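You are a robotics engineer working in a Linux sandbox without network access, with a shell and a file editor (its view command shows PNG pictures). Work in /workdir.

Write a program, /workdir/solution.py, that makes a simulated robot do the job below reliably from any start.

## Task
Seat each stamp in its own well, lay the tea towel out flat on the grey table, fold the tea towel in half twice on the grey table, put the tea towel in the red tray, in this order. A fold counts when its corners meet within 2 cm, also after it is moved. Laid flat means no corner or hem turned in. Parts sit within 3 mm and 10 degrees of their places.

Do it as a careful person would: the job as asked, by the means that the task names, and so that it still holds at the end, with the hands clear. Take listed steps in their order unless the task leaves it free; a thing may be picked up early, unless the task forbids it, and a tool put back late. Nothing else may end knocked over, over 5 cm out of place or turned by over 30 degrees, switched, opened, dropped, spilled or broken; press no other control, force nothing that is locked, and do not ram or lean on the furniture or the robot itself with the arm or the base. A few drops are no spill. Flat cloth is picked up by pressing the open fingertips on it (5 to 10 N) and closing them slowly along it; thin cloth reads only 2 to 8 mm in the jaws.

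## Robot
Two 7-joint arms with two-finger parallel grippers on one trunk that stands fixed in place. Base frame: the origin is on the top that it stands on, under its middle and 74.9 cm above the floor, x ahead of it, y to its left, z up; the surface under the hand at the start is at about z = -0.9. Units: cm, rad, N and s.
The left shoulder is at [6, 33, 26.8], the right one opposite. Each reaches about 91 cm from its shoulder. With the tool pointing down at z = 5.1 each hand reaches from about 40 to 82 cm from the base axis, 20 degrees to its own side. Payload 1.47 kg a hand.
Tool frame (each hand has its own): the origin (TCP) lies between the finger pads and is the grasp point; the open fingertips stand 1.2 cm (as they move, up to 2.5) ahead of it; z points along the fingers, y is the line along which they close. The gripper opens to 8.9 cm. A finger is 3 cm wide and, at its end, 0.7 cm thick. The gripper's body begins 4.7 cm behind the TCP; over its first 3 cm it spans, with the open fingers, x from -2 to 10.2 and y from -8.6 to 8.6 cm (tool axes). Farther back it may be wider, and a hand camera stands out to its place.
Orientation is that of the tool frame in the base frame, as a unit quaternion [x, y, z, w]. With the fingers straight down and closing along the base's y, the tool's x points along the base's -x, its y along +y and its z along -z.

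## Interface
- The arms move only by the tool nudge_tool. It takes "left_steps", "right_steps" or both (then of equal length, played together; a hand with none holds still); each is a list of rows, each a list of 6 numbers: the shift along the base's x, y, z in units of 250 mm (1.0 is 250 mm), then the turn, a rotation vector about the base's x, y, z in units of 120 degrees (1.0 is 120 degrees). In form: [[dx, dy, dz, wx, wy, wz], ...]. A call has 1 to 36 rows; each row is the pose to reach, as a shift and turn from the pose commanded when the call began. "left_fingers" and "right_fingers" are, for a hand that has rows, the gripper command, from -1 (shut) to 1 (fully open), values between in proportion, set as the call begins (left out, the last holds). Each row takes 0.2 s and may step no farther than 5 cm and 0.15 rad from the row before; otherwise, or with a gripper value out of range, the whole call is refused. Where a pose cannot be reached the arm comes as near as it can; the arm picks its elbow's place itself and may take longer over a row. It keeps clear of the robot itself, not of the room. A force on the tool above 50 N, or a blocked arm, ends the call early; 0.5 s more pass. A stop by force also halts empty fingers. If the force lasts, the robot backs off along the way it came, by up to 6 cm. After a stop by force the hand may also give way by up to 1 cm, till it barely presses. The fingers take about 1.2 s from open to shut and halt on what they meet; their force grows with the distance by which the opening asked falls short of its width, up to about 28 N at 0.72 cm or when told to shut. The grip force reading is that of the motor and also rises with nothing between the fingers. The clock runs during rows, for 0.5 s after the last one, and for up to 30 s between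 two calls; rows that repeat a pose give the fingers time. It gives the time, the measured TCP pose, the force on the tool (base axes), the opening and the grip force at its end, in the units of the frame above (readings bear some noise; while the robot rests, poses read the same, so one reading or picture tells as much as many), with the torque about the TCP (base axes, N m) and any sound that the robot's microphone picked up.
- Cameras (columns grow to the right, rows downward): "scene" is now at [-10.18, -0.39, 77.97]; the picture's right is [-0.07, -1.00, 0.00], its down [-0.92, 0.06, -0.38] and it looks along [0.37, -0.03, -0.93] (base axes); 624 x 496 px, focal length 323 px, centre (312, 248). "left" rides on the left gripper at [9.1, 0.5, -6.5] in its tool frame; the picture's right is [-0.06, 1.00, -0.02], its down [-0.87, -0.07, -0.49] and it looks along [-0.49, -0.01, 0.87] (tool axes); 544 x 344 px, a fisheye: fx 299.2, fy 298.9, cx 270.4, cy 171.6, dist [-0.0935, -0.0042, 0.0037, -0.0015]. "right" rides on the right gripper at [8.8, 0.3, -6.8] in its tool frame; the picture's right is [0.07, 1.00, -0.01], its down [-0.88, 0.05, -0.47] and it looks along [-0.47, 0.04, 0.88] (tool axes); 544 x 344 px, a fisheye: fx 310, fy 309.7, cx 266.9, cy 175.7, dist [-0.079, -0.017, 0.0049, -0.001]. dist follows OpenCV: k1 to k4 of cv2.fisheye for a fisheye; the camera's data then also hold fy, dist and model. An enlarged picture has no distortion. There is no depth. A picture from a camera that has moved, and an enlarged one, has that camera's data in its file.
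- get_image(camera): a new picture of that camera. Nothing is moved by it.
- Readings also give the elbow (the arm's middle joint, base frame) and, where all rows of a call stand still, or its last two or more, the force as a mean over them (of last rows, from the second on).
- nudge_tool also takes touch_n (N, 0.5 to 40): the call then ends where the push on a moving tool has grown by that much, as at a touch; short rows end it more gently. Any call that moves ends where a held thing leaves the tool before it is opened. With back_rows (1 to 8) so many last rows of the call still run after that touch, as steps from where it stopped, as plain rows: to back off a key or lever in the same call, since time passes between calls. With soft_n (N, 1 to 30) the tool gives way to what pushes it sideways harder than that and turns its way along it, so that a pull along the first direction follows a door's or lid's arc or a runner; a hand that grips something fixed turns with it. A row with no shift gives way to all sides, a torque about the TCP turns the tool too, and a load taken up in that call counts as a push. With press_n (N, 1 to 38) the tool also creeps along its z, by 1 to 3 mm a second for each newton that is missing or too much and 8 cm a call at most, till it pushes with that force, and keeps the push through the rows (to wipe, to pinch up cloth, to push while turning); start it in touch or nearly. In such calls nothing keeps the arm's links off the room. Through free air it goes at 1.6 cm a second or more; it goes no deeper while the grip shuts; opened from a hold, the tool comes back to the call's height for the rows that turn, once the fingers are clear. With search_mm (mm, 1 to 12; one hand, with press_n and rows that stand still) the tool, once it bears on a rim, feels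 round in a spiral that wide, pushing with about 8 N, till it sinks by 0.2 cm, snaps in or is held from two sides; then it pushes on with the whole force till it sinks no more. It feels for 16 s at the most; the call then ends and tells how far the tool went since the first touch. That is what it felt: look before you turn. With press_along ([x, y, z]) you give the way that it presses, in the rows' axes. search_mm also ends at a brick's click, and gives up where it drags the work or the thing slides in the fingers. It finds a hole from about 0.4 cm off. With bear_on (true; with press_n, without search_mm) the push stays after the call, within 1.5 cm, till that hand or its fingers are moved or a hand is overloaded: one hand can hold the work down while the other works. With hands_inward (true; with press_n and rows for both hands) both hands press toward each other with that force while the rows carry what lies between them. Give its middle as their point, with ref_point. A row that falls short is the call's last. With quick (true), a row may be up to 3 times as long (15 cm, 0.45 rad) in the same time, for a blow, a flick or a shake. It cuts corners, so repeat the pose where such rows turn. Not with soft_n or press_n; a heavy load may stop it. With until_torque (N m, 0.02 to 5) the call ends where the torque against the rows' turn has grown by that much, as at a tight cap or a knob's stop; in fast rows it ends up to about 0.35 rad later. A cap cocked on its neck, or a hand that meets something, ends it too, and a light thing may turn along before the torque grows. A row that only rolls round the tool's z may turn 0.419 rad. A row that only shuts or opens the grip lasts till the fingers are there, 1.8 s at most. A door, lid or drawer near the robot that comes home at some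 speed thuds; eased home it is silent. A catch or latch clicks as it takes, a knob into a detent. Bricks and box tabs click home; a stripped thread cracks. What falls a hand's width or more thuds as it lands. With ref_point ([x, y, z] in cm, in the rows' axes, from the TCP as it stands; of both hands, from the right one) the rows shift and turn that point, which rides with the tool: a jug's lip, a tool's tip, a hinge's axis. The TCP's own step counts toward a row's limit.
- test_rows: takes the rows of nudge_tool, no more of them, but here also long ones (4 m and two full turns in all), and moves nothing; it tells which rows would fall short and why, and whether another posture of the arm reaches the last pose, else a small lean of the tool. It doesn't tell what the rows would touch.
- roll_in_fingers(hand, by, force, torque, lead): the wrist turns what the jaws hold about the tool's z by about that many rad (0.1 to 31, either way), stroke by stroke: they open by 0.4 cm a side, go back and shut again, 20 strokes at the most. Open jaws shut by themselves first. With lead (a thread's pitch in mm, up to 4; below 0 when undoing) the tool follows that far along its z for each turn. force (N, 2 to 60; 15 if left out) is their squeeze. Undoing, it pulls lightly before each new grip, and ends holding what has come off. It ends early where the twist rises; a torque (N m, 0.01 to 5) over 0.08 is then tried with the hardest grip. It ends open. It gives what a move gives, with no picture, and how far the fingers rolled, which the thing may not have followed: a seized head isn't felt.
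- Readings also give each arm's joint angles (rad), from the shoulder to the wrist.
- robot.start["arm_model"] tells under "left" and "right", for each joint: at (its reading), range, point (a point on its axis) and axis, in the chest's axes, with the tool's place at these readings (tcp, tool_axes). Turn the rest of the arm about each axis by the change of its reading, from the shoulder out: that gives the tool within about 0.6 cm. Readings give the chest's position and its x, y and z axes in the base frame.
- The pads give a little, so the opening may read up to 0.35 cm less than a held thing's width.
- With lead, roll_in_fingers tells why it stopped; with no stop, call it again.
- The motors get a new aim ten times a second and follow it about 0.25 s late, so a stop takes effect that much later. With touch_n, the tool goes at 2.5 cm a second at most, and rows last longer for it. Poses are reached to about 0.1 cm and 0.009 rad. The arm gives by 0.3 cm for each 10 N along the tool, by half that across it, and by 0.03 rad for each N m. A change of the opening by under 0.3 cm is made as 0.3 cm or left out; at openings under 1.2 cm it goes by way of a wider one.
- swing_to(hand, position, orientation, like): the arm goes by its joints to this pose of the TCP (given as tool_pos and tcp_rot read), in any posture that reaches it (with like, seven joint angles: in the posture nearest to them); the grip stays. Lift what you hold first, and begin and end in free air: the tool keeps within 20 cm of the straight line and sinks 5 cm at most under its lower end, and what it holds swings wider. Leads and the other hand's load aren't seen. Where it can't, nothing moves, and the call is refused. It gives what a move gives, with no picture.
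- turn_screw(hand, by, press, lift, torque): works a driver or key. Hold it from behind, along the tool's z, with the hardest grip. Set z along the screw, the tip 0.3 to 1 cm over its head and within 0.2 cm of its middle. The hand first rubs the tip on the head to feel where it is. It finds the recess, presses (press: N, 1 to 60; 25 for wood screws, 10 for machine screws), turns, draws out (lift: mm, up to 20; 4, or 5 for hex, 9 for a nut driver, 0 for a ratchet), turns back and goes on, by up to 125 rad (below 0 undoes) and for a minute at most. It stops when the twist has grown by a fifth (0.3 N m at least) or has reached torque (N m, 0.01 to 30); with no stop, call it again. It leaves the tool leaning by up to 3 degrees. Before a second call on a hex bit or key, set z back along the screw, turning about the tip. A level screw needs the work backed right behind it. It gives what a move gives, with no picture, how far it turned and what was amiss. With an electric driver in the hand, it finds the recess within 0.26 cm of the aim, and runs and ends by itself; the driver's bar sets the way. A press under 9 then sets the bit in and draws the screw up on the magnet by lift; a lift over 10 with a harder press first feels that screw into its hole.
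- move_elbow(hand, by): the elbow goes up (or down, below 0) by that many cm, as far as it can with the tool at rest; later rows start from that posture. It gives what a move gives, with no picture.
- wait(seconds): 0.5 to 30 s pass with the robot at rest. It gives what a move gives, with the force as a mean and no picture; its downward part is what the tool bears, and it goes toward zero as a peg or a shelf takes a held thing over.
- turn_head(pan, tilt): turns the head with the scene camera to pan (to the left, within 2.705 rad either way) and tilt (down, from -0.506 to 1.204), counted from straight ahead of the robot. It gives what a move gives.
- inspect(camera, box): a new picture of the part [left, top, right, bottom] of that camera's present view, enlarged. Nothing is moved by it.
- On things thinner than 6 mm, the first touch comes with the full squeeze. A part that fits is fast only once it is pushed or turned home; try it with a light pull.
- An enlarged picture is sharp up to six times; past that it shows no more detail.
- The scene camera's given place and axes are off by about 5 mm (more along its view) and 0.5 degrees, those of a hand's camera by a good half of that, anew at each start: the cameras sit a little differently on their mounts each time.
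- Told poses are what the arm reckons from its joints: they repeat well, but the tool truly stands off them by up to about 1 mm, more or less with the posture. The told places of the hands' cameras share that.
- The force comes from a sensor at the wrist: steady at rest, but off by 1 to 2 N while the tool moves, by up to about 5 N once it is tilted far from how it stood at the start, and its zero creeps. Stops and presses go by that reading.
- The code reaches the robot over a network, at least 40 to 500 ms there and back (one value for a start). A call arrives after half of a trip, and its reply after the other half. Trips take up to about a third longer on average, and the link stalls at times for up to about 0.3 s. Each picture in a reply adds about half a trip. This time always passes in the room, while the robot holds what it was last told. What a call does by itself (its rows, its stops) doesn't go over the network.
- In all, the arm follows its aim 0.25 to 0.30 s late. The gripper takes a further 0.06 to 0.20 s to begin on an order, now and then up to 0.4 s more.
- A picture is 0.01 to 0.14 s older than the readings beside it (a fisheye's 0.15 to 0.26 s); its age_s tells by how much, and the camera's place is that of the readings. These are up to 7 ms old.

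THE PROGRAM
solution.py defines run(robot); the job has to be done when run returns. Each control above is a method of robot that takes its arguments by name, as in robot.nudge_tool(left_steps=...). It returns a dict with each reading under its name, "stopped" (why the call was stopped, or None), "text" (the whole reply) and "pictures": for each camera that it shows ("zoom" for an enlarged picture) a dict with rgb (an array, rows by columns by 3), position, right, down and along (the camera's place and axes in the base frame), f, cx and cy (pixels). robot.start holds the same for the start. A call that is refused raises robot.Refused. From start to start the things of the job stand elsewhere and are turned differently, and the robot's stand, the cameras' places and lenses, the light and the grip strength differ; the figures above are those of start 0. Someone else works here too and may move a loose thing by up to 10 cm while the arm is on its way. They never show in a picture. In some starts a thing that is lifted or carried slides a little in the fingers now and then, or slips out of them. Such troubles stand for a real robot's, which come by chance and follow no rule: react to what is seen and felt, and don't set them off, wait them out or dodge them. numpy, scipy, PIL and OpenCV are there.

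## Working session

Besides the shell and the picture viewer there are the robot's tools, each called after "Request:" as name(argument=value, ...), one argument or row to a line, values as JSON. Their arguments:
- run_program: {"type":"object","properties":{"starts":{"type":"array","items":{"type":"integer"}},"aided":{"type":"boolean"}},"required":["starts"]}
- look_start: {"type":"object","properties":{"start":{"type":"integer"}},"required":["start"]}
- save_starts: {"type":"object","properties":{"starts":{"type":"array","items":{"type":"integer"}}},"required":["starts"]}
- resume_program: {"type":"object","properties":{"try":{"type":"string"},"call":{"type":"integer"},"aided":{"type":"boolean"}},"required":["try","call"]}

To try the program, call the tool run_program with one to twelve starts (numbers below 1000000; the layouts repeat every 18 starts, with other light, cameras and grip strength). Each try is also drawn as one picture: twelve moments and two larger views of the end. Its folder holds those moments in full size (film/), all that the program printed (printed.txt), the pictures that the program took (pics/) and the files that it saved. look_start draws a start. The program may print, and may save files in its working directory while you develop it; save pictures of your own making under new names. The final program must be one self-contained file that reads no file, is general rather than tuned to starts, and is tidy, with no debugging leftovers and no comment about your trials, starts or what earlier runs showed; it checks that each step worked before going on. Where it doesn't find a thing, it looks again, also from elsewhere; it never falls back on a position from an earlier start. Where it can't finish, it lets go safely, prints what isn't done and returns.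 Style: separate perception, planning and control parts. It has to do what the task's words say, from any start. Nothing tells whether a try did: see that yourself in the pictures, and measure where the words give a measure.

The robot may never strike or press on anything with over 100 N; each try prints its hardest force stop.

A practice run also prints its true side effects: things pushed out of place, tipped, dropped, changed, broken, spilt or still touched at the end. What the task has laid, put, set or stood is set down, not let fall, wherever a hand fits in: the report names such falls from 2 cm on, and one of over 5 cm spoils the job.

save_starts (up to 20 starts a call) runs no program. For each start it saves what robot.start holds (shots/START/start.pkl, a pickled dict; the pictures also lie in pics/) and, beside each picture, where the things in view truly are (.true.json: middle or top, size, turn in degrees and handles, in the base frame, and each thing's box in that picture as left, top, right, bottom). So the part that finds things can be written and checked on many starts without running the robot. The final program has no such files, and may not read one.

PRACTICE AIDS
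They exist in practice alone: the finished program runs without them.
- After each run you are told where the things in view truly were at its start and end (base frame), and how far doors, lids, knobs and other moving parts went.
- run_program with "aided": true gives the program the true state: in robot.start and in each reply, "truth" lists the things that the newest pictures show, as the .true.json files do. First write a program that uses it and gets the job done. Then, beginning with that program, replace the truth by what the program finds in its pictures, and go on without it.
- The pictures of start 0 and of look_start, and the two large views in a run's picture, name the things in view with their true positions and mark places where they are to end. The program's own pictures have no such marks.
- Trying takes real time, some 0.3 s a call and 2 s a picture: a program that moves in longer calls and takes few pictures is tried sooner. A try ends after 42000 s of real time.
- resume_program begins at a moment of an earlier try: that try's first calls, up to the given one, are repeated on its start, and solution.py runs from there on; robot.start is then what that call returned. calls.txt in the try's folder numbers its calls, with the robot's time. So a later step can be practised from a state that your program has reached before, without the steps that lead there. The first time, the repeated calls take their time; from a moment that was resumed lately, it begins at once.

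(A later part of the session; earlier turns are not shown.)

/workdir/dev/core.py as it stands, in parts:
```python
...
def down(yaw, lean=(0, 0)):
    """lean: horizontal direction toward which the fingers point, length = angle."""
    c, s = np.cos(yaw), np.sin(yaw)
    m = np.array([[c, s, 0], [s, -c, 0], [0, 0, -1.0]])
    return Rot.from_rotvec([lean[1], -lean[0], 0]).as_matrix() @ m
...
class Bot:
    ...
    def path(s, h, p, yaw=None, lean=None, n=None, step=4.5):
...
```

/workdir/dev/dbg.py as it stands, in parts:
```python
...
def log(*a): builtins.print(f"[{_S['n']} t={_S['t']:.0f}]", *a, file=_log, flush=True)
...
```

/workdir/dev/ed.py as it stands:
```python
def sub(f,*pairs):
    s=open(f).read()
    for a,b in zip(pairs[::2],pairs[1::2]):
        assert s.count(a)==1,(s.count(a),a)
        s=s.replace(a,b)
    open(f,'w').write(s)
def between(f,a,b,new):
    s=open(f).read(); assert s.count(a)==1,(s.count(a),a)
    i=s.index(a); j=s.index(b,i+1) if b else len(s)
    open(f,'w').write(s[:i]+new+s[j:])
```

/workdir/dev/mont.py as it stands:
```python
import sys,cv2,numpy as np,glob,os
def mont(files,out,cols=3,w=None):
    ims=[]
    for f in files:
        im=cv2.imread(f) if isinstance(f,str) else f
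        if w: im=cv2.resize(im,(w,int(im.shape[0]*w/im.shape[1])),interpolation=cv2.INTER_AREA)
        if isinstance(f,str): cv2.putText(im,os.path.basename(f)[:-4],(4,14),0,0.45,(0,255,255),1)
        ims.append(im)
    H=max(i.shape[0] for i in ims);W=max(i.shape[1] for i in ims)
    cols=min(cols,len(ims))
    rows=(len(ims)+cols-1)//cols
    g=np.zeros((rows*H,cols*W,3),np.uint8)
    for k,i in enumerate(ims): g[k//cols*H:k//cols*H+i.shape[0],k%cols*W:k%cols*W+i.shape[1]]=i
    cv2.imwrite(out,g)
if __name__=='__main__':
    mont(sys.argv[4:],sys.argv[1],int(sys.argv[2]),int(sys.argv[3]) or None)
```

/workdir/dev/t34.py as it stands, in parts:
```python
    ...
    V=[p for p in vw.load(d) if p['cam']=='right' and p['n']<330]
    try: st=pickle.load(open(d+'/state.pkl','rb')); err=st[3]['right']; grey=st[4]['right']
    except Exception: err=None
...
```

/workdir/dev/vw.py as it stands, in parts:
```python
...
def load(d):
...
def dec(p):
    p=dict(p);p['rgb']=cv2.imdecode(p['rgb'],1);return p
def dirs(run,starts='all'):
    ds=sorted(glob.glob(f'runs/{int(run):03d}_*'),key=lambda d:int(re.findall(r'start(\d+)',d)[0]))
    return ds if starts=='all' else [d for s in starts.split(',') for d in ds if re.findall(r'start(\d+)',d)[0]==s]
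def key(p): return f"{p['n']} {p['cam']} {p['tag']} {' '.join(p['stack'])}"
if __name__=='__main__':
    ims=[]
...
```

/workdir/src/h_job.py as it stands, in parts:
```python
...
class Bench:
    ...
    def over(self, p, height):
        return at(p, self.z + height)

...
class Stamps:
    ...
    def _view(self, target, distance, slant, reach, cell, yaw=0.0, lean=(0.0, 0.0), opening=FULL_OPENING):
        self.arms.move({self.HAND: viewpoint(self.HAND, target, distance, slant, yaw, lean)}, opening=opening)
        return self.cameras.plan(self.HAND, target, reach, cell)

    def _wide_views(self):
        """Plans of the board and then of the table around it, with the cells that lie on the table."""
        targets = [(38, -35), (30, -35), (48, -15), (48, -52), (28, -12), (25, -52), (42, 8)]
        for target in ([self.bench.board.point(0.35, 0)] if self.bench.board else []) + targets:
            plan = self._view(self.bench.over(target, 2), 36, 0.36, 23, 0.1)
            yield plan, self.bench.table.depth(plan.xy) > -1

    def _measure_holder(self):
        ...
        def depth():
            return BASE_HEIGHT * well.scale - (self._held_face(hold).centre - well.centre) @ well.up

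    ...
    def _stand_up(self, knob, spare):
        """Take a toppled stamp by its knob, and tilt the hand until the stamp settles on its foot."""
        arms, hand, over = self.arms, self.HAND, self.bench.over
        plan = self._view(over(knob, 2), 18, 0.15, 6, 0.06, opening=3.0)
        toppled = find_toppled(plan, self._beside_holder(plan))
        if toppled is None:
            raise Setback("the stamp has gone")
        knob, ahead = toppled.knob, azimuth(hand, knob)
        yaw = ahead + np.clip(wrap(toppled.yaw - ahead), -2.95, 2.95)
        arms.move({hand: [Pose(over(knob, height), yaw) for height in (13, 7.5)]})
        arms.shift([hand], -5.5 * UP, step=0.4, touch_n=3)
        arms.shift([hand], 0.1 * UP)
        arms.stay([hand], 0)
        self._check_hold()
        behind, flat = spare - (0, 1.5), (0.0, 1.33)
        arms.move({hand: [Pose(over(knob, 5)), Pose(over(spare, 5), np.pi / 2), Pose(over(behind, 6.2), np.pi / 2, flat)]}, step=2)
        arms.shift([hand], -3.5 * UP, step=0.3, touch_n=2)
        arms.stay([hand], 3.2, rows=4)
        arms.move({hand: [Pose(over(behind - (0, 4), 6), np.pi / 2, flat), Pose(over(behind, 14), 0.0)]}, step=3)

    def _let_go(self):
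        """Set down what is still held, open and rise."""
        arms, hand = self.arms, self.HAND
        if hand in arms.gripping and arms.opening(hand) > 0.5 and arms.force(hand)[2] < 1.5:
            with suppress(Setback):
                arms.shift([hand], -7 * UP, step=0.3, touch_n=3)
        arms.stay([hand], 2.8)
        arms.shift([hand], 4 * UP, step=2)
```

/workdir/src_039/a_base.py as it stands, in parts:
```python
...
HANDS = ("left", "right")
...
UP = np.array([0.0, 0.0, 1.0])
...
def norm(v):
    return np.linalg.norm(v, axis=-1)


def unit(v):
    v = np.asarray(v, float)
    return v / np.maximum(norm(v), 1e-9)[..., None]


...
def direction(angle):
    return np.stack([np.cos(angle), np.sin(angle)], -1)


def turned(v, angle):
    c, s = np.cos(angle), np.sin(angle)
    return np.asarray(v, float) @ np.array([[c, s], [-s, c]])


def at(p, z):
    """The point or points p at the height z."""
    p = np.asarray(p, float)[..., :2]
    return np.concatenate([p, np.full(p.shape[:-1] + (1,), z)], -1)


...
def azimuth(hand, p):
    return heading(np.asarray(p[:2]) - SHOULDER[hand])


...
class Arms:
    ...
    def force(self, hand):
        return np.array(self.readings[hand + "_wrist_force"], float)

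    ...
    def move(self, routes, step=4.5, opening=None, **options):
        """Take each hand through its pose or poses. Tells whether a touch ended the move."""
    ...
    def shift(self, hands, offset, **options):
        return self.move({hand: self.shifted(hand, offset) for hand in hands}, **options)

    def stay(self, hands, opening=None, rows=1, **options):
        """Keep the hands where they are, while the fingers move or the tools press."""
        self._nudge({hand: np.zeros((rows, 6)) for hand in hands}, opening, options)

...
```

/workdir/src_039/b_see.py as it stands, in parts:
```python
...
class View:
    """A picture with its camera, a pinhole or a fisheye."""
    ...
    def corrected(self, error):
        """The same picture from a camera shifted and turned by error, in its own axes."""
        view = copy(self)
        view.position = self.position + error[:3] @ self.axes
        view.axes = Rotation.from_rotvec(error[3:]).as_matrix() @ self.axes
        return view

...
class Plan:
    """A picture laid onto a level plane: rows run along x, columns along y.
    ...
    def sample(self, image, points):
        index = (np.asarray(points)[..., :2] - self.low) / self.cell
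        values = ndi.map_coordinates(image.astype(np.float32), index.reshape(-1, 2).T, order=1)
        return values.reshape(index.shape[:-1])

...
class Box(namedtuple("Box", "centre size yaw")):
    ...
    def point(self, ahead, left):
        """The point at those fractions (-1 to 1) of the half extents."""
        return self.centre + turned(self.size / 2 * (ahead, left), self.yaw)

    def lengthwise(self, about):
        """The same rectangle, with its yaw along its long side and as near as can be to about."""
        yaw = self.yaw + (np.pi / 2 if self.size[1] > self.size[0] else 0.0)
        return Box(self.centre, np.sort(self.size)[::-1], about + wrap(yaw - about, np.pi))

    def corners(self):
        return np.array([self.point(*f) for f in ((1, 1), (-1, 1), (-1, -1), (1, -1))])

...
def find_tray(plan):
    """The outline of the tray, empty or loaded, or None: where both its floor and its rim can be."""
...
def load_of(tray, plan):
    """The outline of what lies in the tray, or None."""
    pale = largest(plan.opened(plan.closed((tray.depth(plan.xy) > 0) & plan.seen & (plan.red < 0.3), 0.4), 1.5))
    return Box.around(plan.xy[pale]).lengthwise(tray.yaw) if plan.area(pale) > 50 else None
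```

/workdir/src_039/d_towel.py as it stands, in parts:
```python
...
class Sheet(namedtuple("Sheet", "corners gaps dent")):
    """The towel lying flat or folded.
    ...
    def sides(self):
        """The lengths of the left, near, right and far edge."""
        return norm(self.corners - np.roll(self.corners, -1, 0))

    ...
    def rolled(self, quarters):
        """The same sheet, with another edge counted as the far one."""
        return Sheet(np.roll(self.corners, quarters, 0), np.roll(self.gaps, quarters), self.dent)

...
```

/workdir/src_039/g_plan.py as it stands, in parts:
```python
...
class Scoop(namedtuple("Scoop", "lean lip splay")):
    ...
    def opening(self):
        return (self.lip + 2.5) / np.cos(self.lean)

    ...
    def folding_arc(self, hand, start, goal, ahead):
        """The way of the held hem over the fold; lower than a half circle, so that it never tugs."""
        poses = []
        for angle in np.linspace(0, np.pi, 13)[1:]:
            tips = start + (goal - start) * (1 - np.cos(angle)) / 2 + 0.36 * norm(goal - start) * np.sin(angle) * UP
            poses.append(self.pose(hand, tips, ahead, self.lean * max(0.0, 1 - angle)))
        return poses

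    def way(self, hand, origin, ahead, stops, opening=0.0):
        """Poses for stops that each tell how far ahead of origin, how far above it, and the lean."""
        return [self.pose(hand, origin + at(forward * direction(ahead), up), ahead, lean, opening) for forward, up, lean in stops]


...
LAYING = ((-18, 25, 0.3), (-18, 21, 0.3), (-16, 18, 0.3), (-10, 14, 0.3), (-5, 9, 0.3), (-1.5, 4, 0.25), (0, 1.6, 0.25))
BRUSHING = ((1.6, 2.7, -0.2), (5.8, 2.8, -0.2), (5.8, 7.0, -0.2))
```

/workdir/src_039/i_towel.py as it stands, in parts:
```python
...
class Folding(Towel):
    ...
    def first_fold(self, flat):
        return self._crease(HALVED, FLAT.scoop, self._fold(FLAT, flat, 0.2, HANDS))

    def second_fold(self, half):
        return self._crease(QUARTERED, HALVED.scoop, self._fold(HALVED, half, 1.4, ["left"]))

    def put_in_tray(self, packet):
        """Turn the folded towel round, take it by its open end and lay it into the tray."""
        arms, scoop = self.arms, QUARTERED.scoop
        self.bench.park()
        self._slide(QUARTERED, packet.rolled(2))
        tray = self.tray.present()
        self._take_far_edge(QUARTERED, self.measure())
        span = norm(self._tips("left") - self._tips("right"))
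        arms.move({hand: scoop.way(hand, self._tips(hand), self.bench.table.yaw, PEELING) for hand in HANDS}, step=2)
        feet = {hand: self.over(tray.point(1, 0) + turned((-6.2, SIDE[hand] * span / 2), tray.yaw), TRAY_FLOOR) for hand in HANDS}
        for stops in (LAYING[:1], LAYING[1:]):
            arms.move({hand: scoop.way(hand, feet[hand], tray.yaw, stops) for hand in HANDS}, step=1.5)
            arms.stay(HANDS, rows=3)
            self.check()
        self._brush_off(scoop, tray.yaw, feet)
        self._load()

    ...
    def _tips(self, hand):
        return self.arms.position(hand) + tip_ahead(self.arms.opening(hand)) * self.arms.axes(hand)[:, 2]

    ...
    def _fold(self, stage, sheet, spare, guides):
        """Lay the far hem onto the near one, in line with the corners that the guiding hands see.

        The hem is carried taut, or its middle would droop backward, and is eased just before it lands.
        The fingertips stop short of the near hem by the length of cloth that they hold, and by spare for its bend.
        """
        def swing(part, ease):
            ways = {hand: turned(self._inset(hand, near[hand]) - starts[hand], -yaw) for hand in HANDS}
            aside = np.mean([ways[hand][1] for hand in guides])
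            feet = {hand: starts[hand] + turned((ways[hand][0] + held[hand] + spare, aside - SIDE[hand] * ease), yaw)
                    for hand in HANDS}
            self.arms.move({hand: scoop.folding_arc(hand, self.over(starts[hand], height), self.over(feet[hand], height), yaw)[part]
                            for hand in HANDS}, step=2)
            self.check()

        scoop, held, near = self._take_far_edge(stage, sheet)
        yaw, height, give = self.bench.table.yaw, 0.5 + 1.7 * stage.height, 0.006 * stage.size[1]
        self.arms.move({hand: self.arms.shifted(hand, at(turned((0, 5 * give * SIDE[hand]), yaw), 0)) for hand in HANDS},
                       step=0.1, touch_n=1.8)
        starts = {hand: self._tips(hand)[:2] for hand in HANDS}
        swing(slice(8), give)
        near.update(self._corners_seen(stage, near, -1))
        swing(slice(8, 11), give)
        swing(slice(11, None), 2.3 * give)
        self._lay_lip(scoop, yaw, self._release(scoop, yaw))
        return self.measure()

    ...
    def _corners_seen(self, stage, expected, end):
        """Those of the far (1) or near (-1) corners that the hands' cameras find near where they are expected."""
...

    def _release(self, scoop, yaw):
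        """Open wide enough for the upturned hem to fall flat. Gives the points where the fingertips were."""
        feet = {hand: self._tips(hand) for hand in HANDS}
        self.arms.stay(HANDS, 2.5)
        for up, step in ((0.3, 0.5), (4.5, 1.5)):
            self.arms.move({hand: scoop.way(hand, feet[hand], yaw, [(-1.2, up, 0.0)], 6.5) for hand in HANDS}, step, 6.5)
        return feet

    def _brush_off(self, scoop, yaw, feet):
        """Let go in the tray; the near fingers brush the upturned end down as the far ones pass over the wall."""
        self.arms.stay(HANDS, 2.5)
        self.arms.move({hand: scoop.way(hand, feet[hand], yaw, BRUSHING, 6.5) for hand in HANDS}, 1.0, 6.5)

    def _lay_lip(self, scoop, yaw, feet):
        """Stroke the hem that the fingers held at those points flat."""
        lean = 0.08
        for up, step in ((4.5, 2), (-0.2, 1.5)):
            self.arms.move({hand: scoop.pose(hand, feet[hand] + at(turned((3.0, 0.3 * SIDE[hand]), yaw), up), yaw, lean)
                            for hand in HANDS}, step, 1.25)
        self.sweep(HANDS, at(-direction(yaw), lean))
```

```bash
cd /workdir; cp -r src src_040; cat dev/ed.py
python3 - <<'E'
import sys; sys.path.insert(0,'dev')
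from ed import *
sub('src/g_plan.py','''        """The way of the held hem over the fold; lower than a half circle, so that it never tugs."""
        poses = []
        for angle in np.linspace(0, np.pi, 13)[1:]:
            tips = start + (goal - start) * (1 - np.cos(angle)) / 2 + 0.36 * norm(goal - start) * np.sin(angle) * UP
''','''        """The way of the held hem over the fold. It comes down at a slant, so that it never draws the fold too far."""
        poses = []
        for angle in np.linspace(0, np.pi, 13)[1:]:
            left = (1 + np.cos(angle)) / 2
            tips = goal + left * (start - goal) + min(0.36 * np.sin(angle), 0.9 * left) * norm(goal - start) * UP
''','''BRUSHING = ((1.6, 2.7, -0.2), (5.8, 2.8, -0.2), (5.8, 7.0, -0.2))
''','''OFF_THE_FOLD = ((-1.6, 0.7, 0.15), (-4.5, 1.1, 0.25), (-4.5, 5.0, 0.15))
OFF_THE_LOAD = ((1.6, 1.1, -0.2), (5.8, 1.2, -0.2), (5.8, 5.4, -0.2))
''')
sub('src/i_towel.py','FLAT, flat, 0.2, HANDS','FLAT, flat, -0.1, HANDS','HALVED, half, 1.4,','HALVED, half, 0.7,',
'''        near.update(self._corners_seen(stage, near, -1))
        swing(slice(8, 11), give)
        swing(slice(11, None), 2.3 * give)
        self._lay_lip(scoop, yaw, self._release(scoop, yaw))
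''','''        near.update({hand: (near[hand] + seen) / 2 for hand, seen in self._corners_seen(stage, near, -1).items()})
        swing(slice(8, 10), give)
        swing(slice(10, None), 2.3 * give)
        self._lay_lip(scoop, yaw, self._release(scoop, yaw, OFF_THE_FOLD))
''','self._brush_off(scoop, tray.yaw, feet)','self._release(scoop, tray.yaw, OFF_THE_LOAD)')
between('src/i_towel.py','    def _release(','    def _lay_lip(','''    def _release(self, scoop, yaw, stops):
        """Open wide and leave so that the rear fingers brush the upturned hem down. Gives where they held it."""
        feet = {hand: self._tips(hand) for hand in HANDS}
        self.arms.stay(HANDS, 2.5)
        self.arms.move({hand: scoop.way(hand, feet[hand], yaw, stops, 6.5) for hand in HANDS}, 1.0, 6.5)
        return feet

''')
sub('src/h_job.py','''        targets = [(38, -35), (30, -35), (48, -15), (48, -52), (28, -12), (25, -52), (42, 8)]
        for target in ([self.bench.board.point(0.35, 0)] if self.bench.board else []) + targets:
            plan = self._view(self.bench.over(target, 2), 36, 0.36, 23, 0.1)
            yield plan, self.bench.table.depth(plan.xy) > -1
''','''        targets = [(38, -35), (48, -52), (31, -54), (31, -35), (32, -12), (42, 6), (48, -15)]
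        for target in ([self.bench.board.point(0.35, 0)] if self.bench.board else []) + targets:
            with suppress(Setback):
                plan = self._view(self.bench.over(target, 2), 36, 0.36, 23, 0.1)
                yield plan, self.bench.table.depth(plan.xy) > -1
''','''        plan = self._view(over(knob, 2), 18, 0.15, 6, 0.06, opening=3.0)''','''        plan = self._view(over(knob, 2), 18, 0.15, 6, 0.06, opening=5.0)''',
'''        knob, ahead = toppled.knob, azimuth(hand, knob)
''','''        knob, ahead = toppled.knob + 0.9 * direction(toppled.yaw), azimuth(hand, knob)
''','''        if hand in arms.gripping and arms.opening(hand) > 0.5 and arms.force(hand)[2] < 1.5:
            with suppress(Setback):
                arms.shift([hand], -7 * UP, step=0.3, touch_n=3)
        arms.stay([hand], 2.8)
''','''        if hand in arms.gripping:
            if arms.opening(hand) > 0.5 and arms.force(hand)[2] < 1.5:
                with suppress(Setback):
                    arms.shift([hand], -7 * UP, step=0.3, touch_n=3)
            arms.stay([hand], arms.opening(hand) + 1.3)
''')
E
grep -n "_release\|_lay_lip" src/i_towel.py; sed -n '/def _release/,$p' src/i_towel.py; grep -h PICK runs/040_start58/log.txt | head -6; cat src/b_see.py | sed -n '60,260p'
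```

```text
def sub(f,*pairs):
    s=open(f).read()
    for a,b in zip(pairs[::2],pairs[1::2]):
        assert s.count(a)==1,(s.count(a),a)
        s=s.replace(a,b)
    open(f,'w').write(s)
def between(f,a,b,new):
    s=open(f).read(); assert s.count(a)==1,(s.count(a),a)
    i=s.index(a); j=s.index(b,i+1) if b else len(s)
    open(f,'w').write(s[:i]+new+s[j:])
359:        self._release(scoop, tray.yaw, OFF_THE_LOAD)
417:        self._lay_lip(scoop, yaw, self._release(scoop, yaw, OFF_THE_FOLD))
505:    def _release(self, scoop, yaw, stops):
512:    def _lay_lip(self, scoop, yaw, feet):
    def _release(self, scoop, yaw, stops):
        """Open wide and leave so that the rear fingers brush the upturned hem down. Gives where they held it."""
        feet = {hand: self._tips(hand) for hand in HANDS}
        self.arms.stay(HANDS, 2.5)
        self.arms.move({hand: scoop.way(hand, feet[hand], yaw, stops, 6.5) for hand in HANDS}, 1.0, 6.5)
        return feet

    def _lay_lip(self, scoop, yaw, feet):
        """Stroke the hem that the fingers held at those points flat."""
        lean = 0.08
        for up, step in ((4.5, 2), (-0.2, 1.5)):
            self.arms.move({hand: scoop.pose(hand, feet[hand] + at(turned((3.0, 0.3 * SIDE[hand]), yaw), up), yaw, lean)
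                            for hand in HANDS}, step, 1.25)
        self.sweep(HANDS, at(-direction(yaw), lean))
[51 t=86] PICK triangle [ 41.45 -27.74   1.62] 1.48
[76 t=144] PICK round [ 43.29 -41.39   1.55] 1.48
[101 t=191] PICK star [ 41.78 -48.56   1.25] 1.48
[124 t=231] PICK square [ 54.48 -38.5    1.39] 1.48
[147 t=273] PICK heart [ 55.24 -47.94   0.82] 1.48
[173 t=324] PICK hexagon [ 54.07 -28.64   1.45] 1.48
            points = (points - self.arms.position(name)) @ self.arms.axes(name)
        whole = self.whole[name]
        pixels, size = whole.project(points), np.array(whole.rgb.shape[1::-1])
        low = np.clip(pixels.min(0), 0, size - 40)
        high = np.clip(pixels.max(0), low + 40, size)
        box = [int(v) for v in (*low, *high)]
        view = View(self.arms.call("inspect", camera=name, box=box)["pictures"]["zoom"])
        return view.corrected(self.errors.get(name, np.zeros(6)))

    def plan(self, name, centre, reach, cell):
        """The same as a plan. Wide views renew the table's colour, close ones rely on it."""
        plan = Plan(self.look(name, centre, reach), centre, reach, cell, self.greys.get(name), cell > 0.06)
        self.greys.setdefault(name, plan.grey)
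        return plan


class Plan:
    """A picture laid onto a level plane: rows run along x, columns along y.

    yellow and red are colour ratios counted from the table's grey, so that shade and the
    camera's cast drop out.
    """

    def __init__(self, view, centre, reach, cell, grey=None, renew=True):
        self.view, self.cell, self.z = view, cell, centre[2]
        self.low, high = centre[:2] - reach, centre[:2] + reach
        ticks = [np.arange(self.low[i], high[i], cell) for i in (0, 1)]
        self.xy = np.stack(np.meshgrid(*ticks, indexing="ij"), -1)
        points = at(self.xy, self.z)
        pixels = view.project(points).astype(np.float32)
        smooth = cv2.GaussianBlur(view.rgb.astype(np.float32), (0, 0), 0.6)
        self.rgb = cv2.remap(smooth, pixels[..., 0], pixels[..., 1], cv2.INTER_LINEAR)
        self.light = self.rgb.max(-1)
        self.shown = view.shows(points)
        self.seen = self.shown & (self.light > 45)
        yellow, red = chroma(self.rgb)
        self.grey = self._commonest_grey(yellow, red, grey) if renew or grey is None else grey
        self.yellow, self.red = yellow - self.grey[0], red - self.grey[1]

    def _commonest_grey(self, yellow, red, expected):
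        pale = self.seen & (np.abs(yellow) < 0.4) & (np.abs(red) < 0.25) & (self.light < 250)
        if expected is not None:
            pale &= np.abs(yellow - expected[0]) < 0.022
        if pale.sum() < 200:
            return expected or (0.0, 0.0)
        counts, edges = np.histogram(yellow[pale], 160, (-0.4, 0.4))
        peak = edges[ndi.gaussian_filter1d(counts.astype(float), 1).argmax()] + 0.0025
        near = pale & (np.abs(yellow - peak) < 0.015)
        return np.median(yellow[near]), np.median(red[near])

    def sample(self, image, points):
        index = (np.asarray(points)[..., :2] - self.low) / self.cell
        values = ndi.map_coordinates(image.astype(np.float32), index.reshape(-1, 2).T, order=1)
        return values.reshape(index.shape[:-1])

    def grown(self, mask, by):
        """The mask widened by that many cm, or narrowed if below 0."""
        if by < 0:
            return ~self.grown(~mask, -by)
        away = cv2.distanceTransform((~mask).astype(np.uint8), cv2.DIST_L2, 5)
        return away <= max(1.0, by / self.cell)

    def opened(self, mask, by):
        return self.grown(self.grown(mask, -by), by)

    def closed(self, mask, by):
        return self.grown(self.grown(mask, by), -by)

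    def area(self, mask):
        return mask.sum() * self.cell ** 2

    def outline(self, mask, spacing=0.1):
        """The anticlockwise outline of the mask's largest part."""
        contours = cv2.findContours(mask.astype(np.uint8), cv2.RETR_EXTERNAL, cv2.CHAIN_APPROX_NONE)[0]
        line = max(contours, key=cv2.contourArea)[:, 0, ::-1] * self.cell + self.low
        line = ndi.gaussian_filter1d(line, 1.0, axis=0, mode="wrap")
        return resampled(line if cross(line, np.roll(line, -1, 0)).sum() > 0 else line[::-1], spacing)

    def parts(self, mask, least, most=np.inf):
        """The mask's connected parts whose area lies between these bounds."""
        labels = ndi.label(mask)[0]
        areas = np.bincount(labels.ravel()) * self.cell ** 2
        return [labels == i for i in range(1, len(areas)) if least < areas[i] < most]

    def blurred(self, image, by):
        return cv2.GaussianBlur(image.astype(np.float32), (0, 0), by / self.cell)


def chroma(rgb):
    log = np.log(rgb + 4.0)
    return (log[..., 0] + log[..., 1]) / 2 - log[..., 2], log[..., 0] - log[..., 1]


def resampled(loop, spacing):
    loop = np.vstack([loop, loop[:1]])
    along = np.r_[0, np.cumsum(norm(np.diff(loop, axis=0)))]
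    ticks = np.arange(0, along[-1], spacing)
    return np.c_[np.interp(ticks, along, loop[:, 0]), np.interp(ticks, along, loop[:, 1])]


def largest(mask, weight=None):
    labels, count = ndi.label(mask)
    if count == 0:
        return mask
    return labels == 1 + np.argmax(ndi.sum(mask if weight is None else weight, labels, range(1, count + 1)))


def hull(mask):
    if not mask.any():
        return mask
    corners = cv2.convexHull(np.argwhere(mask)[:, ::-1].astype(np.int32))
    return cv2.fillConvexPoly(np.zeros(mask.shape, np.uint8), corners, 1) > 0


class Box(namedtuple("Box", "centre size yaw")):
    """A level rectangle; size[0] is its extent along yaw."""

    @classmethod
    def around(cls, points):
        """The least one around the points, with its yaw within 45 degrees of x."""
        centre, size, degrees = cv2.minAreaRect(np.asarray(points, np.float32))
        swapped = round(degrees / 90) % 2
        return cls(np.array(centre), np.array(size[::-1] if swapped else size),
                   np.radians(degrees - 90 * round(degrees / 90)))

    def point(self, ahead, left):
        """The point at those fractions (-1 to 1) of the half extents."""
        return self.centre + turned(self.size / 2 * (ahead, left), self.yaw)

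    def lengthwise(self, about):
        """The same rectangle, with its yaw along its long side and as near as can be to about."""
        yaw = self.yaw + (np.pi / 2 if self.size[1] > self.size[0] else 0.0)
        return Box(self.centre, np.sort(self.size)[::-1], about + wrap(yaw - about, np.pi))

    def corners(self):
        return np.array([self.point(*f) for f in ((1, 1), (-1, 1), (-1, -1), (1, -1))])

    def depth(self, points):
        """How far the points lie inside."""
        return (self.size / 2 - np.abs(turned(np.asarray(points)[..., :2] - self.centre, -self.yaw))).min(-1)

    def edge(self, ahead):
        """The far (1) or near (-1) edge, with the inside as its positive side."""
        return Line(self.point(ahead, 0), -ahead * direction(self.yaw))


# ======================================================================================
# Perception: table and tray
# ======================================================================================

TABLE_DEPTH = 79.0
EDGE_ROUNDING = 0.35      # the table's edge lies so far beyond its level top
TRAY_HEIGHT, TRAY_FLOOR = 2.9, 0.4


def bare_table(plan):
    grey = plan.seen & (np.abs(plan.yellow) < 0.03) & (np.abs(plan.red) < 0.04)
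    return largest(plan.opened(plan.closed(grey, plan.cell), 0.6))


def find_table(plan):
    """The table's top, from its far edge and its ends."""
    bare = bare_table(plan)
    rim = plan.xy[bare & (np.cumsum(bare[::-1], 0)[::-1] == 1)]
    yaws = np.arange(-0.3, 0.3, 0.002)
    depths = direction(yaws) @ rim.T
    middles = np.median(depths, 1)
    best = np.exp(-((depths - middles[:, None]) / 0.4) ** 2).sum(1).argmax()
    right, left = np.percentile(turned(plan.xy[bare], -yaws[best])[:, 1], (0.1, 99.9))
    centre = turned((middles[best] - TABLE_DEPTH / 2, (left + right) / 2), yaws[best])
    return Box(centre, np.array([TABLE_DEPTH, left - right]), yaws[best])


def with_edge_of(table, seen):
    """The table, moved so that its far edge lies where a closer picture shows it."""
    if np.abs(table.edge(1).distance(seen.corners()[[0, 3]])).max() > 3:
        return table
    aside = turned(table.centre - seen.centre, -seen.yaw)[1]
    return Box(seen.centre + turned((EDGE_ROUNDING, aside), seen.yaw), table.size, seen.yaw)


def tray_mask(plan):
    broad = plan.opened(plan.red > 0.45, 3.0)
    return plan.grown(broad, 1.6) & (plan.red > 0.3)


def find_tray(plan):
    """The outline of the tray, empty or loaded, or None: where both its floor and its rim can be."""
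    for red in (largest(tray_mask(plan)), hull(largest(plan.red > 0.4))):
        red &= plan.sample(red, plan.view.slide(at(plan.xy, plan.z + TRAY_HEIGHT), plan.z)) > 0.5
        box = Box.around(plan.xy[red]) if plan.area(red) > 450 else None
        if box and 19.5 < box.size.min() < 28 and 25 < box.size.max() < 34:
            return box
    return None


def load_of(tray, plan):
    """The outline of what lies in the tray, or None."""
    pale = largest(plan.opened(plan.closed((tray.depth(plan.xy) > 0) & plan.seen & (plan.red < 0.3), 0.4), 1.5))
    return Box.around(plan.xy[pale]).lengthwise(tray.yaw) if plan.area(pale) > 50 else None
```

```bash
cd /workdir; git status 2>/dev/null | head -2; grep -c OFF_THE src/*.py | grep -v ':0'; cat dev/b.sh; cat dev/t22.py; cat dev/dl.py; sed -n 1,60p dev/dbg.py; sed -n 1,58p src/b_see.py
```

```text
src/g_plan.py:2
src/i_towel.py:2
cd /workdir; cat src/*.py dev/dbg.py "$@" > solution.py && python3 dev/names.py solution.py; date
from dl import *
want=sys.argv[1].split(','); ims=[]
for w in want:
    r,s,n=w.split(':')
    it=[it for it in pickle.load(open(f'out/ds/{int(r):03d}_start{s}.pkl','rb')) if it[1]['n']<=int(n)][-1]
    plan,allowed=plan_of(it); m=towel_mask(plan,allowed)
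    ims+= [draw(plan,(m,),it[0],310)]+[cv2.resize(cv2.applyColorMap(np.uint8(np.clip(a*1500+80,0,255))[::-1,::-1],cv2.COLORMAP_JET),(310,310)) for a in (plan.yellow,plan.red)]
mont(ims,'out/m.png',6)
import sys; sys.path.insert(0,'dev')
from lib import *
import vw
def plan_of(item):
    name,p,(kind,c,reach,cell,margin),t,bo,err,grey=item
    plan=Plan(View(vw.dec(p)).corrected(err),c,reach,cell,grey,cell>0.06)
    return plan,(Box(*t).depth(plan.xy)>margin)&(Box(*bo).depth(plan.xy)<0.5)&~plan.grown(tray_mask(plan),0.45)
def files(pat='*'): return sorted(glob.glob(f'out/ds/{pat}.pkl'))
def draw(plan,masks,label,w=400):
    im=np.ascontiguousarray(plan.rgb.astype(np.uint8)[...,::-1])
    for mask,col in zip(masks,((0,160,0),(255,0,0))):
        cv2.drawContours(im,cv2.findContours(mask.astype(np.uint8),cv2.RETR_EXTERNAL,cv2.CHAIN_APPROX_NONE)[0],-1,col,1)
    im=cv2.resize(np.ascontiguousarray(im[::-1,::-1]),(w,w),interpolation=cv2.INTER_AREA); cv2.putText(im,label,(3,12),0,0.42,(255,0,255),1); return im

# ---- dev wrappers
import builtins, pickle, traceback, time as _time
_log = open("log.txt", "a")
np.set_printoptions(precision=2, suppress=True, linewidth=200)
_S = dict(n=0, truth={}, t=0, views=[], tag="")
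def log(*a): builtins.print(f"[{_S['n']} t={_S['t']:.0f}]", *a, file=_log, flush=True)
def _keep(r):
    for t in r.get("truth") or []: _S["truth"][(t["name"], "top" in t)] = t
def thing(name, top=None):
    T = _S["truth"]
    return T.get((name, bool(top))) or T.get((name, not top))
_call0 = Arms.call
def _call(self, name, **k):
    if _S["n"] == 0: _keep(self.robot.start)
    before = {a: b for a, b in self.readings.items() if a.startswith(("left", "right"))}
    r = _call0(self, name, **k)
    if "left_tool_pos" in r:
        with open("moves.pkl", "ab") as f: pickle.dump(dict(n=_S["n"] + 1, name=name, args=k, before=before, after={a: b for a, b in r.items() if a.startswith(("left", "right", "t", "stopped")) and a != "truth"}), f)
    _S["n"] += 1; _keep(r); _S["t"] = r.get("t", _S["t"])
    if r.get("stopped") and "touch_n" not in k: log("  STOP", r["stopped"])
    if name == "inspect":
        p = dict(r["pictures"]["zoom"]); p["rgb"] = cv2.imencode(".png", np.asarray(p["rgb"]))[1]
        st = [f.name for f in traceback.extract_stack()[-7:-2]]
        p.update(n=_S["n"], cam=k["camera"], truth={a[0]: b for a, b in _S["truth"].items()}, stack=st, tag=_S["tag"],
                 readings={a: b for a, b in self.readings.items() if a.startswith(("left", "right"))})
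        with open("views.pkl", "ab") as f: pickle.dump(p, f)
    return r
Arms.call = _call
_move0 = Arms.move
def _move(self, routes, *a, **k):
    s = _move0(self, routes, *a, **k)
    if not s and "press_n" not in k:
        for h, r in routes.items():
            g = r if isinstance(r, Pose) else r[-1]
            if norm(self.position(h) - g.position) > 0.6 or (g.yaw is not None and abs(wrap(self.yaw(h) - g.yaw)) > 0.1):
                log("  SHORT", h, np.array(g.position), g.yaw, "at", self.position(h), round(self.yaw(h), 2), traceback.extract_stack()[-2].name, traceback.extract_stack()[-3].name)
    return s
Arms.move = _move
def towel_log(tag):
    t = thing("tea towel")
    if t: log(tag, "TRUE", t["own_corners"], t["lies_open"], t["top_z"])
_init0 = Arms.__init__
def _init(self, robot):
    if "arm_model" not in robot.start:
        r = dict(robot.wait(seconds=0.5)); r["arm_model"] = {'left': {'at': [0.65747, 0.05568, 0.19268, 1.67936, -0.0096, 1.40621, -2.29179], 'range': [[-3.05433, 3.05433], [-2.02458, 2.05949], [-3.05433, 3.05433], [-0.05236, 3.15905], [-3.05433, 3.05433], [-1.65806, 3.10669], [-3.05433, 3.05433]], 'point': [[6.0, 33.0, 0.0], [6.0, 33.0, 0.0], [7.29, 32.0, 29.26], [10.75, 28.06, 28.97], [33.91, 1.74, 31.05], [33.91, 1.74, 31.05], [38.91, -3.99, 21.36]], 'axis': [[0.0, 0.0, -1.0], [0.6111, 0.7916, 0.0], [-0.0441, 0.0341, -0.9984], [0.7511, 0.6601, -0.0107], [-0.65, 0.7423, 0.1626], [0.7522, 0.6589, -0.0012], [0.0001, 0.0017, 1.0]], 'slides': [False, False, False, False, False, False, False], 'tcp': [38.91, -4.01, 6.38], 'tool_axes': [[-1.0, 0.0016, 0.0001], [0.0016, 1.0, -0.0017], [-0.0001, -0.0017, -1.0]]}, 'right': {'at': [-1.01508, -0.46391, 0.53756, 2.215, 0.23824, 1.33954, 2.56092], 'range': [[-3.05433, 3.05433], [-2.02458, 2.05949],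 [-3.05433, 3.05433], [-0.05236, 3.15905], [-3.05433, 3.05433], [-1.65806, 3.10669], [-3.05433, 3.05433]], 'point': [[6.0, -33.0, 0.0], [6.0, -33.0, 0.0], [-0.92, -21.86, 26.21], [3.49, -23.87, 28.22], [33.81, -41.58, 27.69], [33.81, -41.58, 27.69], [40.16, -45.75, 17.99]], 'axis': [[0.0, 0.0, 1.0], [0.8495, 0.5276, 0.0], [-0.2361, 0.3802, 0.8943], [0.4881, 0.8422, -0.2291], [0.8137, -0.5341, -0.2296], [0.5488, 0.8359, 0.0005], [-0.0001, 0.0007, -1.0]], 'slides': [False, False, False, False, False, False, False], 'tcp': [40.16, -45.74, 3.01], 'tool_axes': [[-1.0, 0.0002, 0.0001], [0.0002, 1.0, 0.0007], [-0.0001, 0.0007, -1.0]]}}
        robot.start.update(r)
    _init0(self, robot)
Arms.__init__ = _init

NAMES=dict(star='yellow star stamp',triangle='green triangle stamp',round='red round stamp',square='blue square stamp',hexagon='teal hexagon stamp',heart='pink heart stamp')
def _sb(self, *a):
    Exception.__init__(self, *a); log("SETBACK", *a, [f.name for f in traceback.extract_stack()[-4:-1]])
Setback.__init__ = _sb
# ======================================================================================
# Perception: cameras
# ======================================================================================

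class View:
    """A picture with its camera, a pinhole or a fisheye."""

    def __init__(self, picture):
        self.rgb = np.asarray(picture["rgb"])
        self.position = np.array(picture["position"], float)
        self.axes = np.array([picture["right"], picture["down"], picture["along"]], float)
        self.focal = np.array([picture["f"], picture.get("fy", picture["f"])], float)
        self.centre = np.array([picture["cx"], picture["cy"]], float)
        self.dist = picture["dist"] if picture.get("model") == "fisheye" else None

    def corrected(self, error):
        """The same picture from a camera shifted and turned by error, in its own axes."""
        view = copy(self)
        view.position = self.position + error[:3] @ self.axes
        view.axes = Rotation.from_rotvec(error[3:]).as_matrix() @ self.axes
        return view

    def project(self, points):
        q = (np.asarray(points, float) - self.position) @ self.axes.T
        if self.dist is None:
            return q[..., :2] / np.maximum(q[..., 2:], 1e-3) * self.focal + self.centre
        angle = np.arctan2(norm(q[..., :2]), q[..., 2])
        bent = angle * (1 + sum(k * np.minimum(angle, 1.2) ** (2 * i + 2) for i, k in enumerate(self.dist)))
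        return unit(q[..., :2]) * bent[..., None] * self.focal + self.centre

    def shows(self, points, margin=2):
        pixels = self.project(points)
        return ((pixels > margin) & (pixels < np.array(self.rgb.shape[1::-1]) - 1 - margin)).all(-1)

    def slide(self, points, z):
        """Where the lines of sight through the points meet the height z."""
        sight = np.asarray(points, float) - self.position
        return self.position + sight * (z - self.position[2]) / sight[..., 2:]


class Cameras:
    """Takes enlarged pictures of places given in the base frame."""

    def __init__(self, arms):
        self.arms = arms
        self.whole = {}
        self.errors = {}      # how each camera is off on its mount, once that is measured
        self.greys = {}       # the table's colour as each camera sees it
        for name in ("scene",) + HANDS:
            view = self.whole[name] = View(arms.call("get_image", camera=name)["pictures"][name])
            if name in HANDS:
                view.position = (view.position - arms.position(name)) @ arms.axes(name)
                view.axes = view.axes @ arms.axes(name)

    def look(self, name, centre, reach):
        """A picture of all within reach (one figure, or one each for x and y) of centre."""
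        self.arms.call("wait", seconds=0.5)       # pictures lag, so the arm must have settled
        points = centre + at(direction(np.linspace(0, 2 * np.pi, 17)) * reach, 0.0)
```

```bash
cd /workdir; cat dev/lib.py; cat > dev/fd.py <<'E'
"""fd.py RUNs: collects the views after each fold and in the tray -> out/fd_RUN.pkl"""
import sys; sys.path.insert(0,'dev')
from lib import *
import vw,re,os
def items(run):
    f=f'out/fd_{run}.pkl'
    if os.path.exists(f): return pickle.load(open(f,'rb'))
    out=[]
    for D in vw.dirs(run):
        if not os.path.exists(D+'/state.pkl'): continue
        st=pickle.load(open(D+'/state.pkl','rb')); V=vw.load(D); s=D.split('start')[1]
        for l in open(D+'/log.txt'):
            m=re.match(r'\[(\d+) t=\d+\] (\w+)',l)
            if not m: continue
            n,tag=int(m[1]),m[2]
            if tag=='SHEET': Q=np.array(eval(l.split('SHEET ')[1].split(' sides')[0])); qn=n
            C=np.array(eval(l.split(' C ')[1].split(' yaw')[0])) if ' C ' in l else None
            if tag in('FLAT','FOLD1','FOLD2'): out.append((f'{run}:{s}:{qn}',tag,[p for p in V if p['n']==qn][0],Q,C,st))
            if tag=='LOADED':
                v=[p for p in V if p['n']>n and p['cam']=='left']
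                if v: out.append((f'{run}:{s}:{v[0]["n"]}',tag,v[0],None,C,st))
    pickle.dump(out,open(f,'wb')); return out
def plan_of(it):
    name,tag,p,Q,C,(t,b,z,err,greys)=it
    if tag!='LOADED':
        v=View(vw.dec(p)).corrected(err['right']); return Plan(v,at(Q.mean(0),z+0.3),27,0.1,greys['right'],True),Sheet(Q,np.zeros(4),0)
    v=View(vw.dec(p)); pl=Plan(v,at((41,24),z),np.array([24,30]),0.15,greys['left'],True); box=find_tray(pl).lengthwise(0)
    pl=Plan(v,at(box.centre,z+1.5),20,0.1,pl.grey,False); L=load_of(box,pl)
    return pl,Sheet(L.corners(),np.zeros(4),0).rolled(2)
def rect(plan,sheet,depth=24):
    o=sheet.corners[1]; u=unit(sheet.corners[2]-o); w=turned(u,np.pi/2); B=sheet.sides[1]
    P=o+np.arange(depth,-2,-0.1)[:,None,None]*w+np.arange(-2,(19 if B<30 else 46),0.1)[None,:,None]*u
    return np.dstack([plan.sample(plan.rgb[...,i],P) for i in (2,1,0)]).astype(np.uint8).copy()
if __name__=='__main__':
    ims=[]
    for run in sys.argv[2:]:
        for it in items(run):
            if it[1] in sys.argv[1].split(','):
                pl,sh=plan_of(it); im=rect(pl,sh,17 if it[1]=='FOLD1' else 24); C=it[4]
                e='' if C is None else ('%.1f'%(max(norm(C[0]-C[3]),norm(C[1]-C[2])) if it[1]=='FOLD1' else norm(C-C[:,None]).max()))
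                cv2.putText(im,f'{it[0]} {it[1][0]} {e}',(3,12),0,0.45,(255,0,255),1); ims.append(im)
    mont(ims,'out/m.png',4 if sys.argv[1]=='FOLD1' else 8)
E
python3 dev/fd.py FOLD2,LOADED 38 39
```

```text
import sys,glob,pickle,re
sys.path.insert(0,'/workdir/dev')
from mont import mont
for _f in sorted(glob.glob('/workdir/src/*.py')): exec(compile(open(_f).read(),_f,'exec'))
np.set_printoptions(precision=2,suppress=True,linewidth=200)
S7=[0,1,2,3,4,6,7,9,11,13,14,15]
def d7(s):
    D=pickle.load(open(f'/workdir/runs/007_start{s}/data.pkl','rb')); T={}
    for t in D['truth']: T.setdefault(t['name'],t)
    return D['views'],T
NAMES=dict(star='yellow star stamp',triangle='green triangle stamp',round='red round stamp',square='blue square stamp',hexagon='teal hexagon stamp',heart='pink heart stamp')
```

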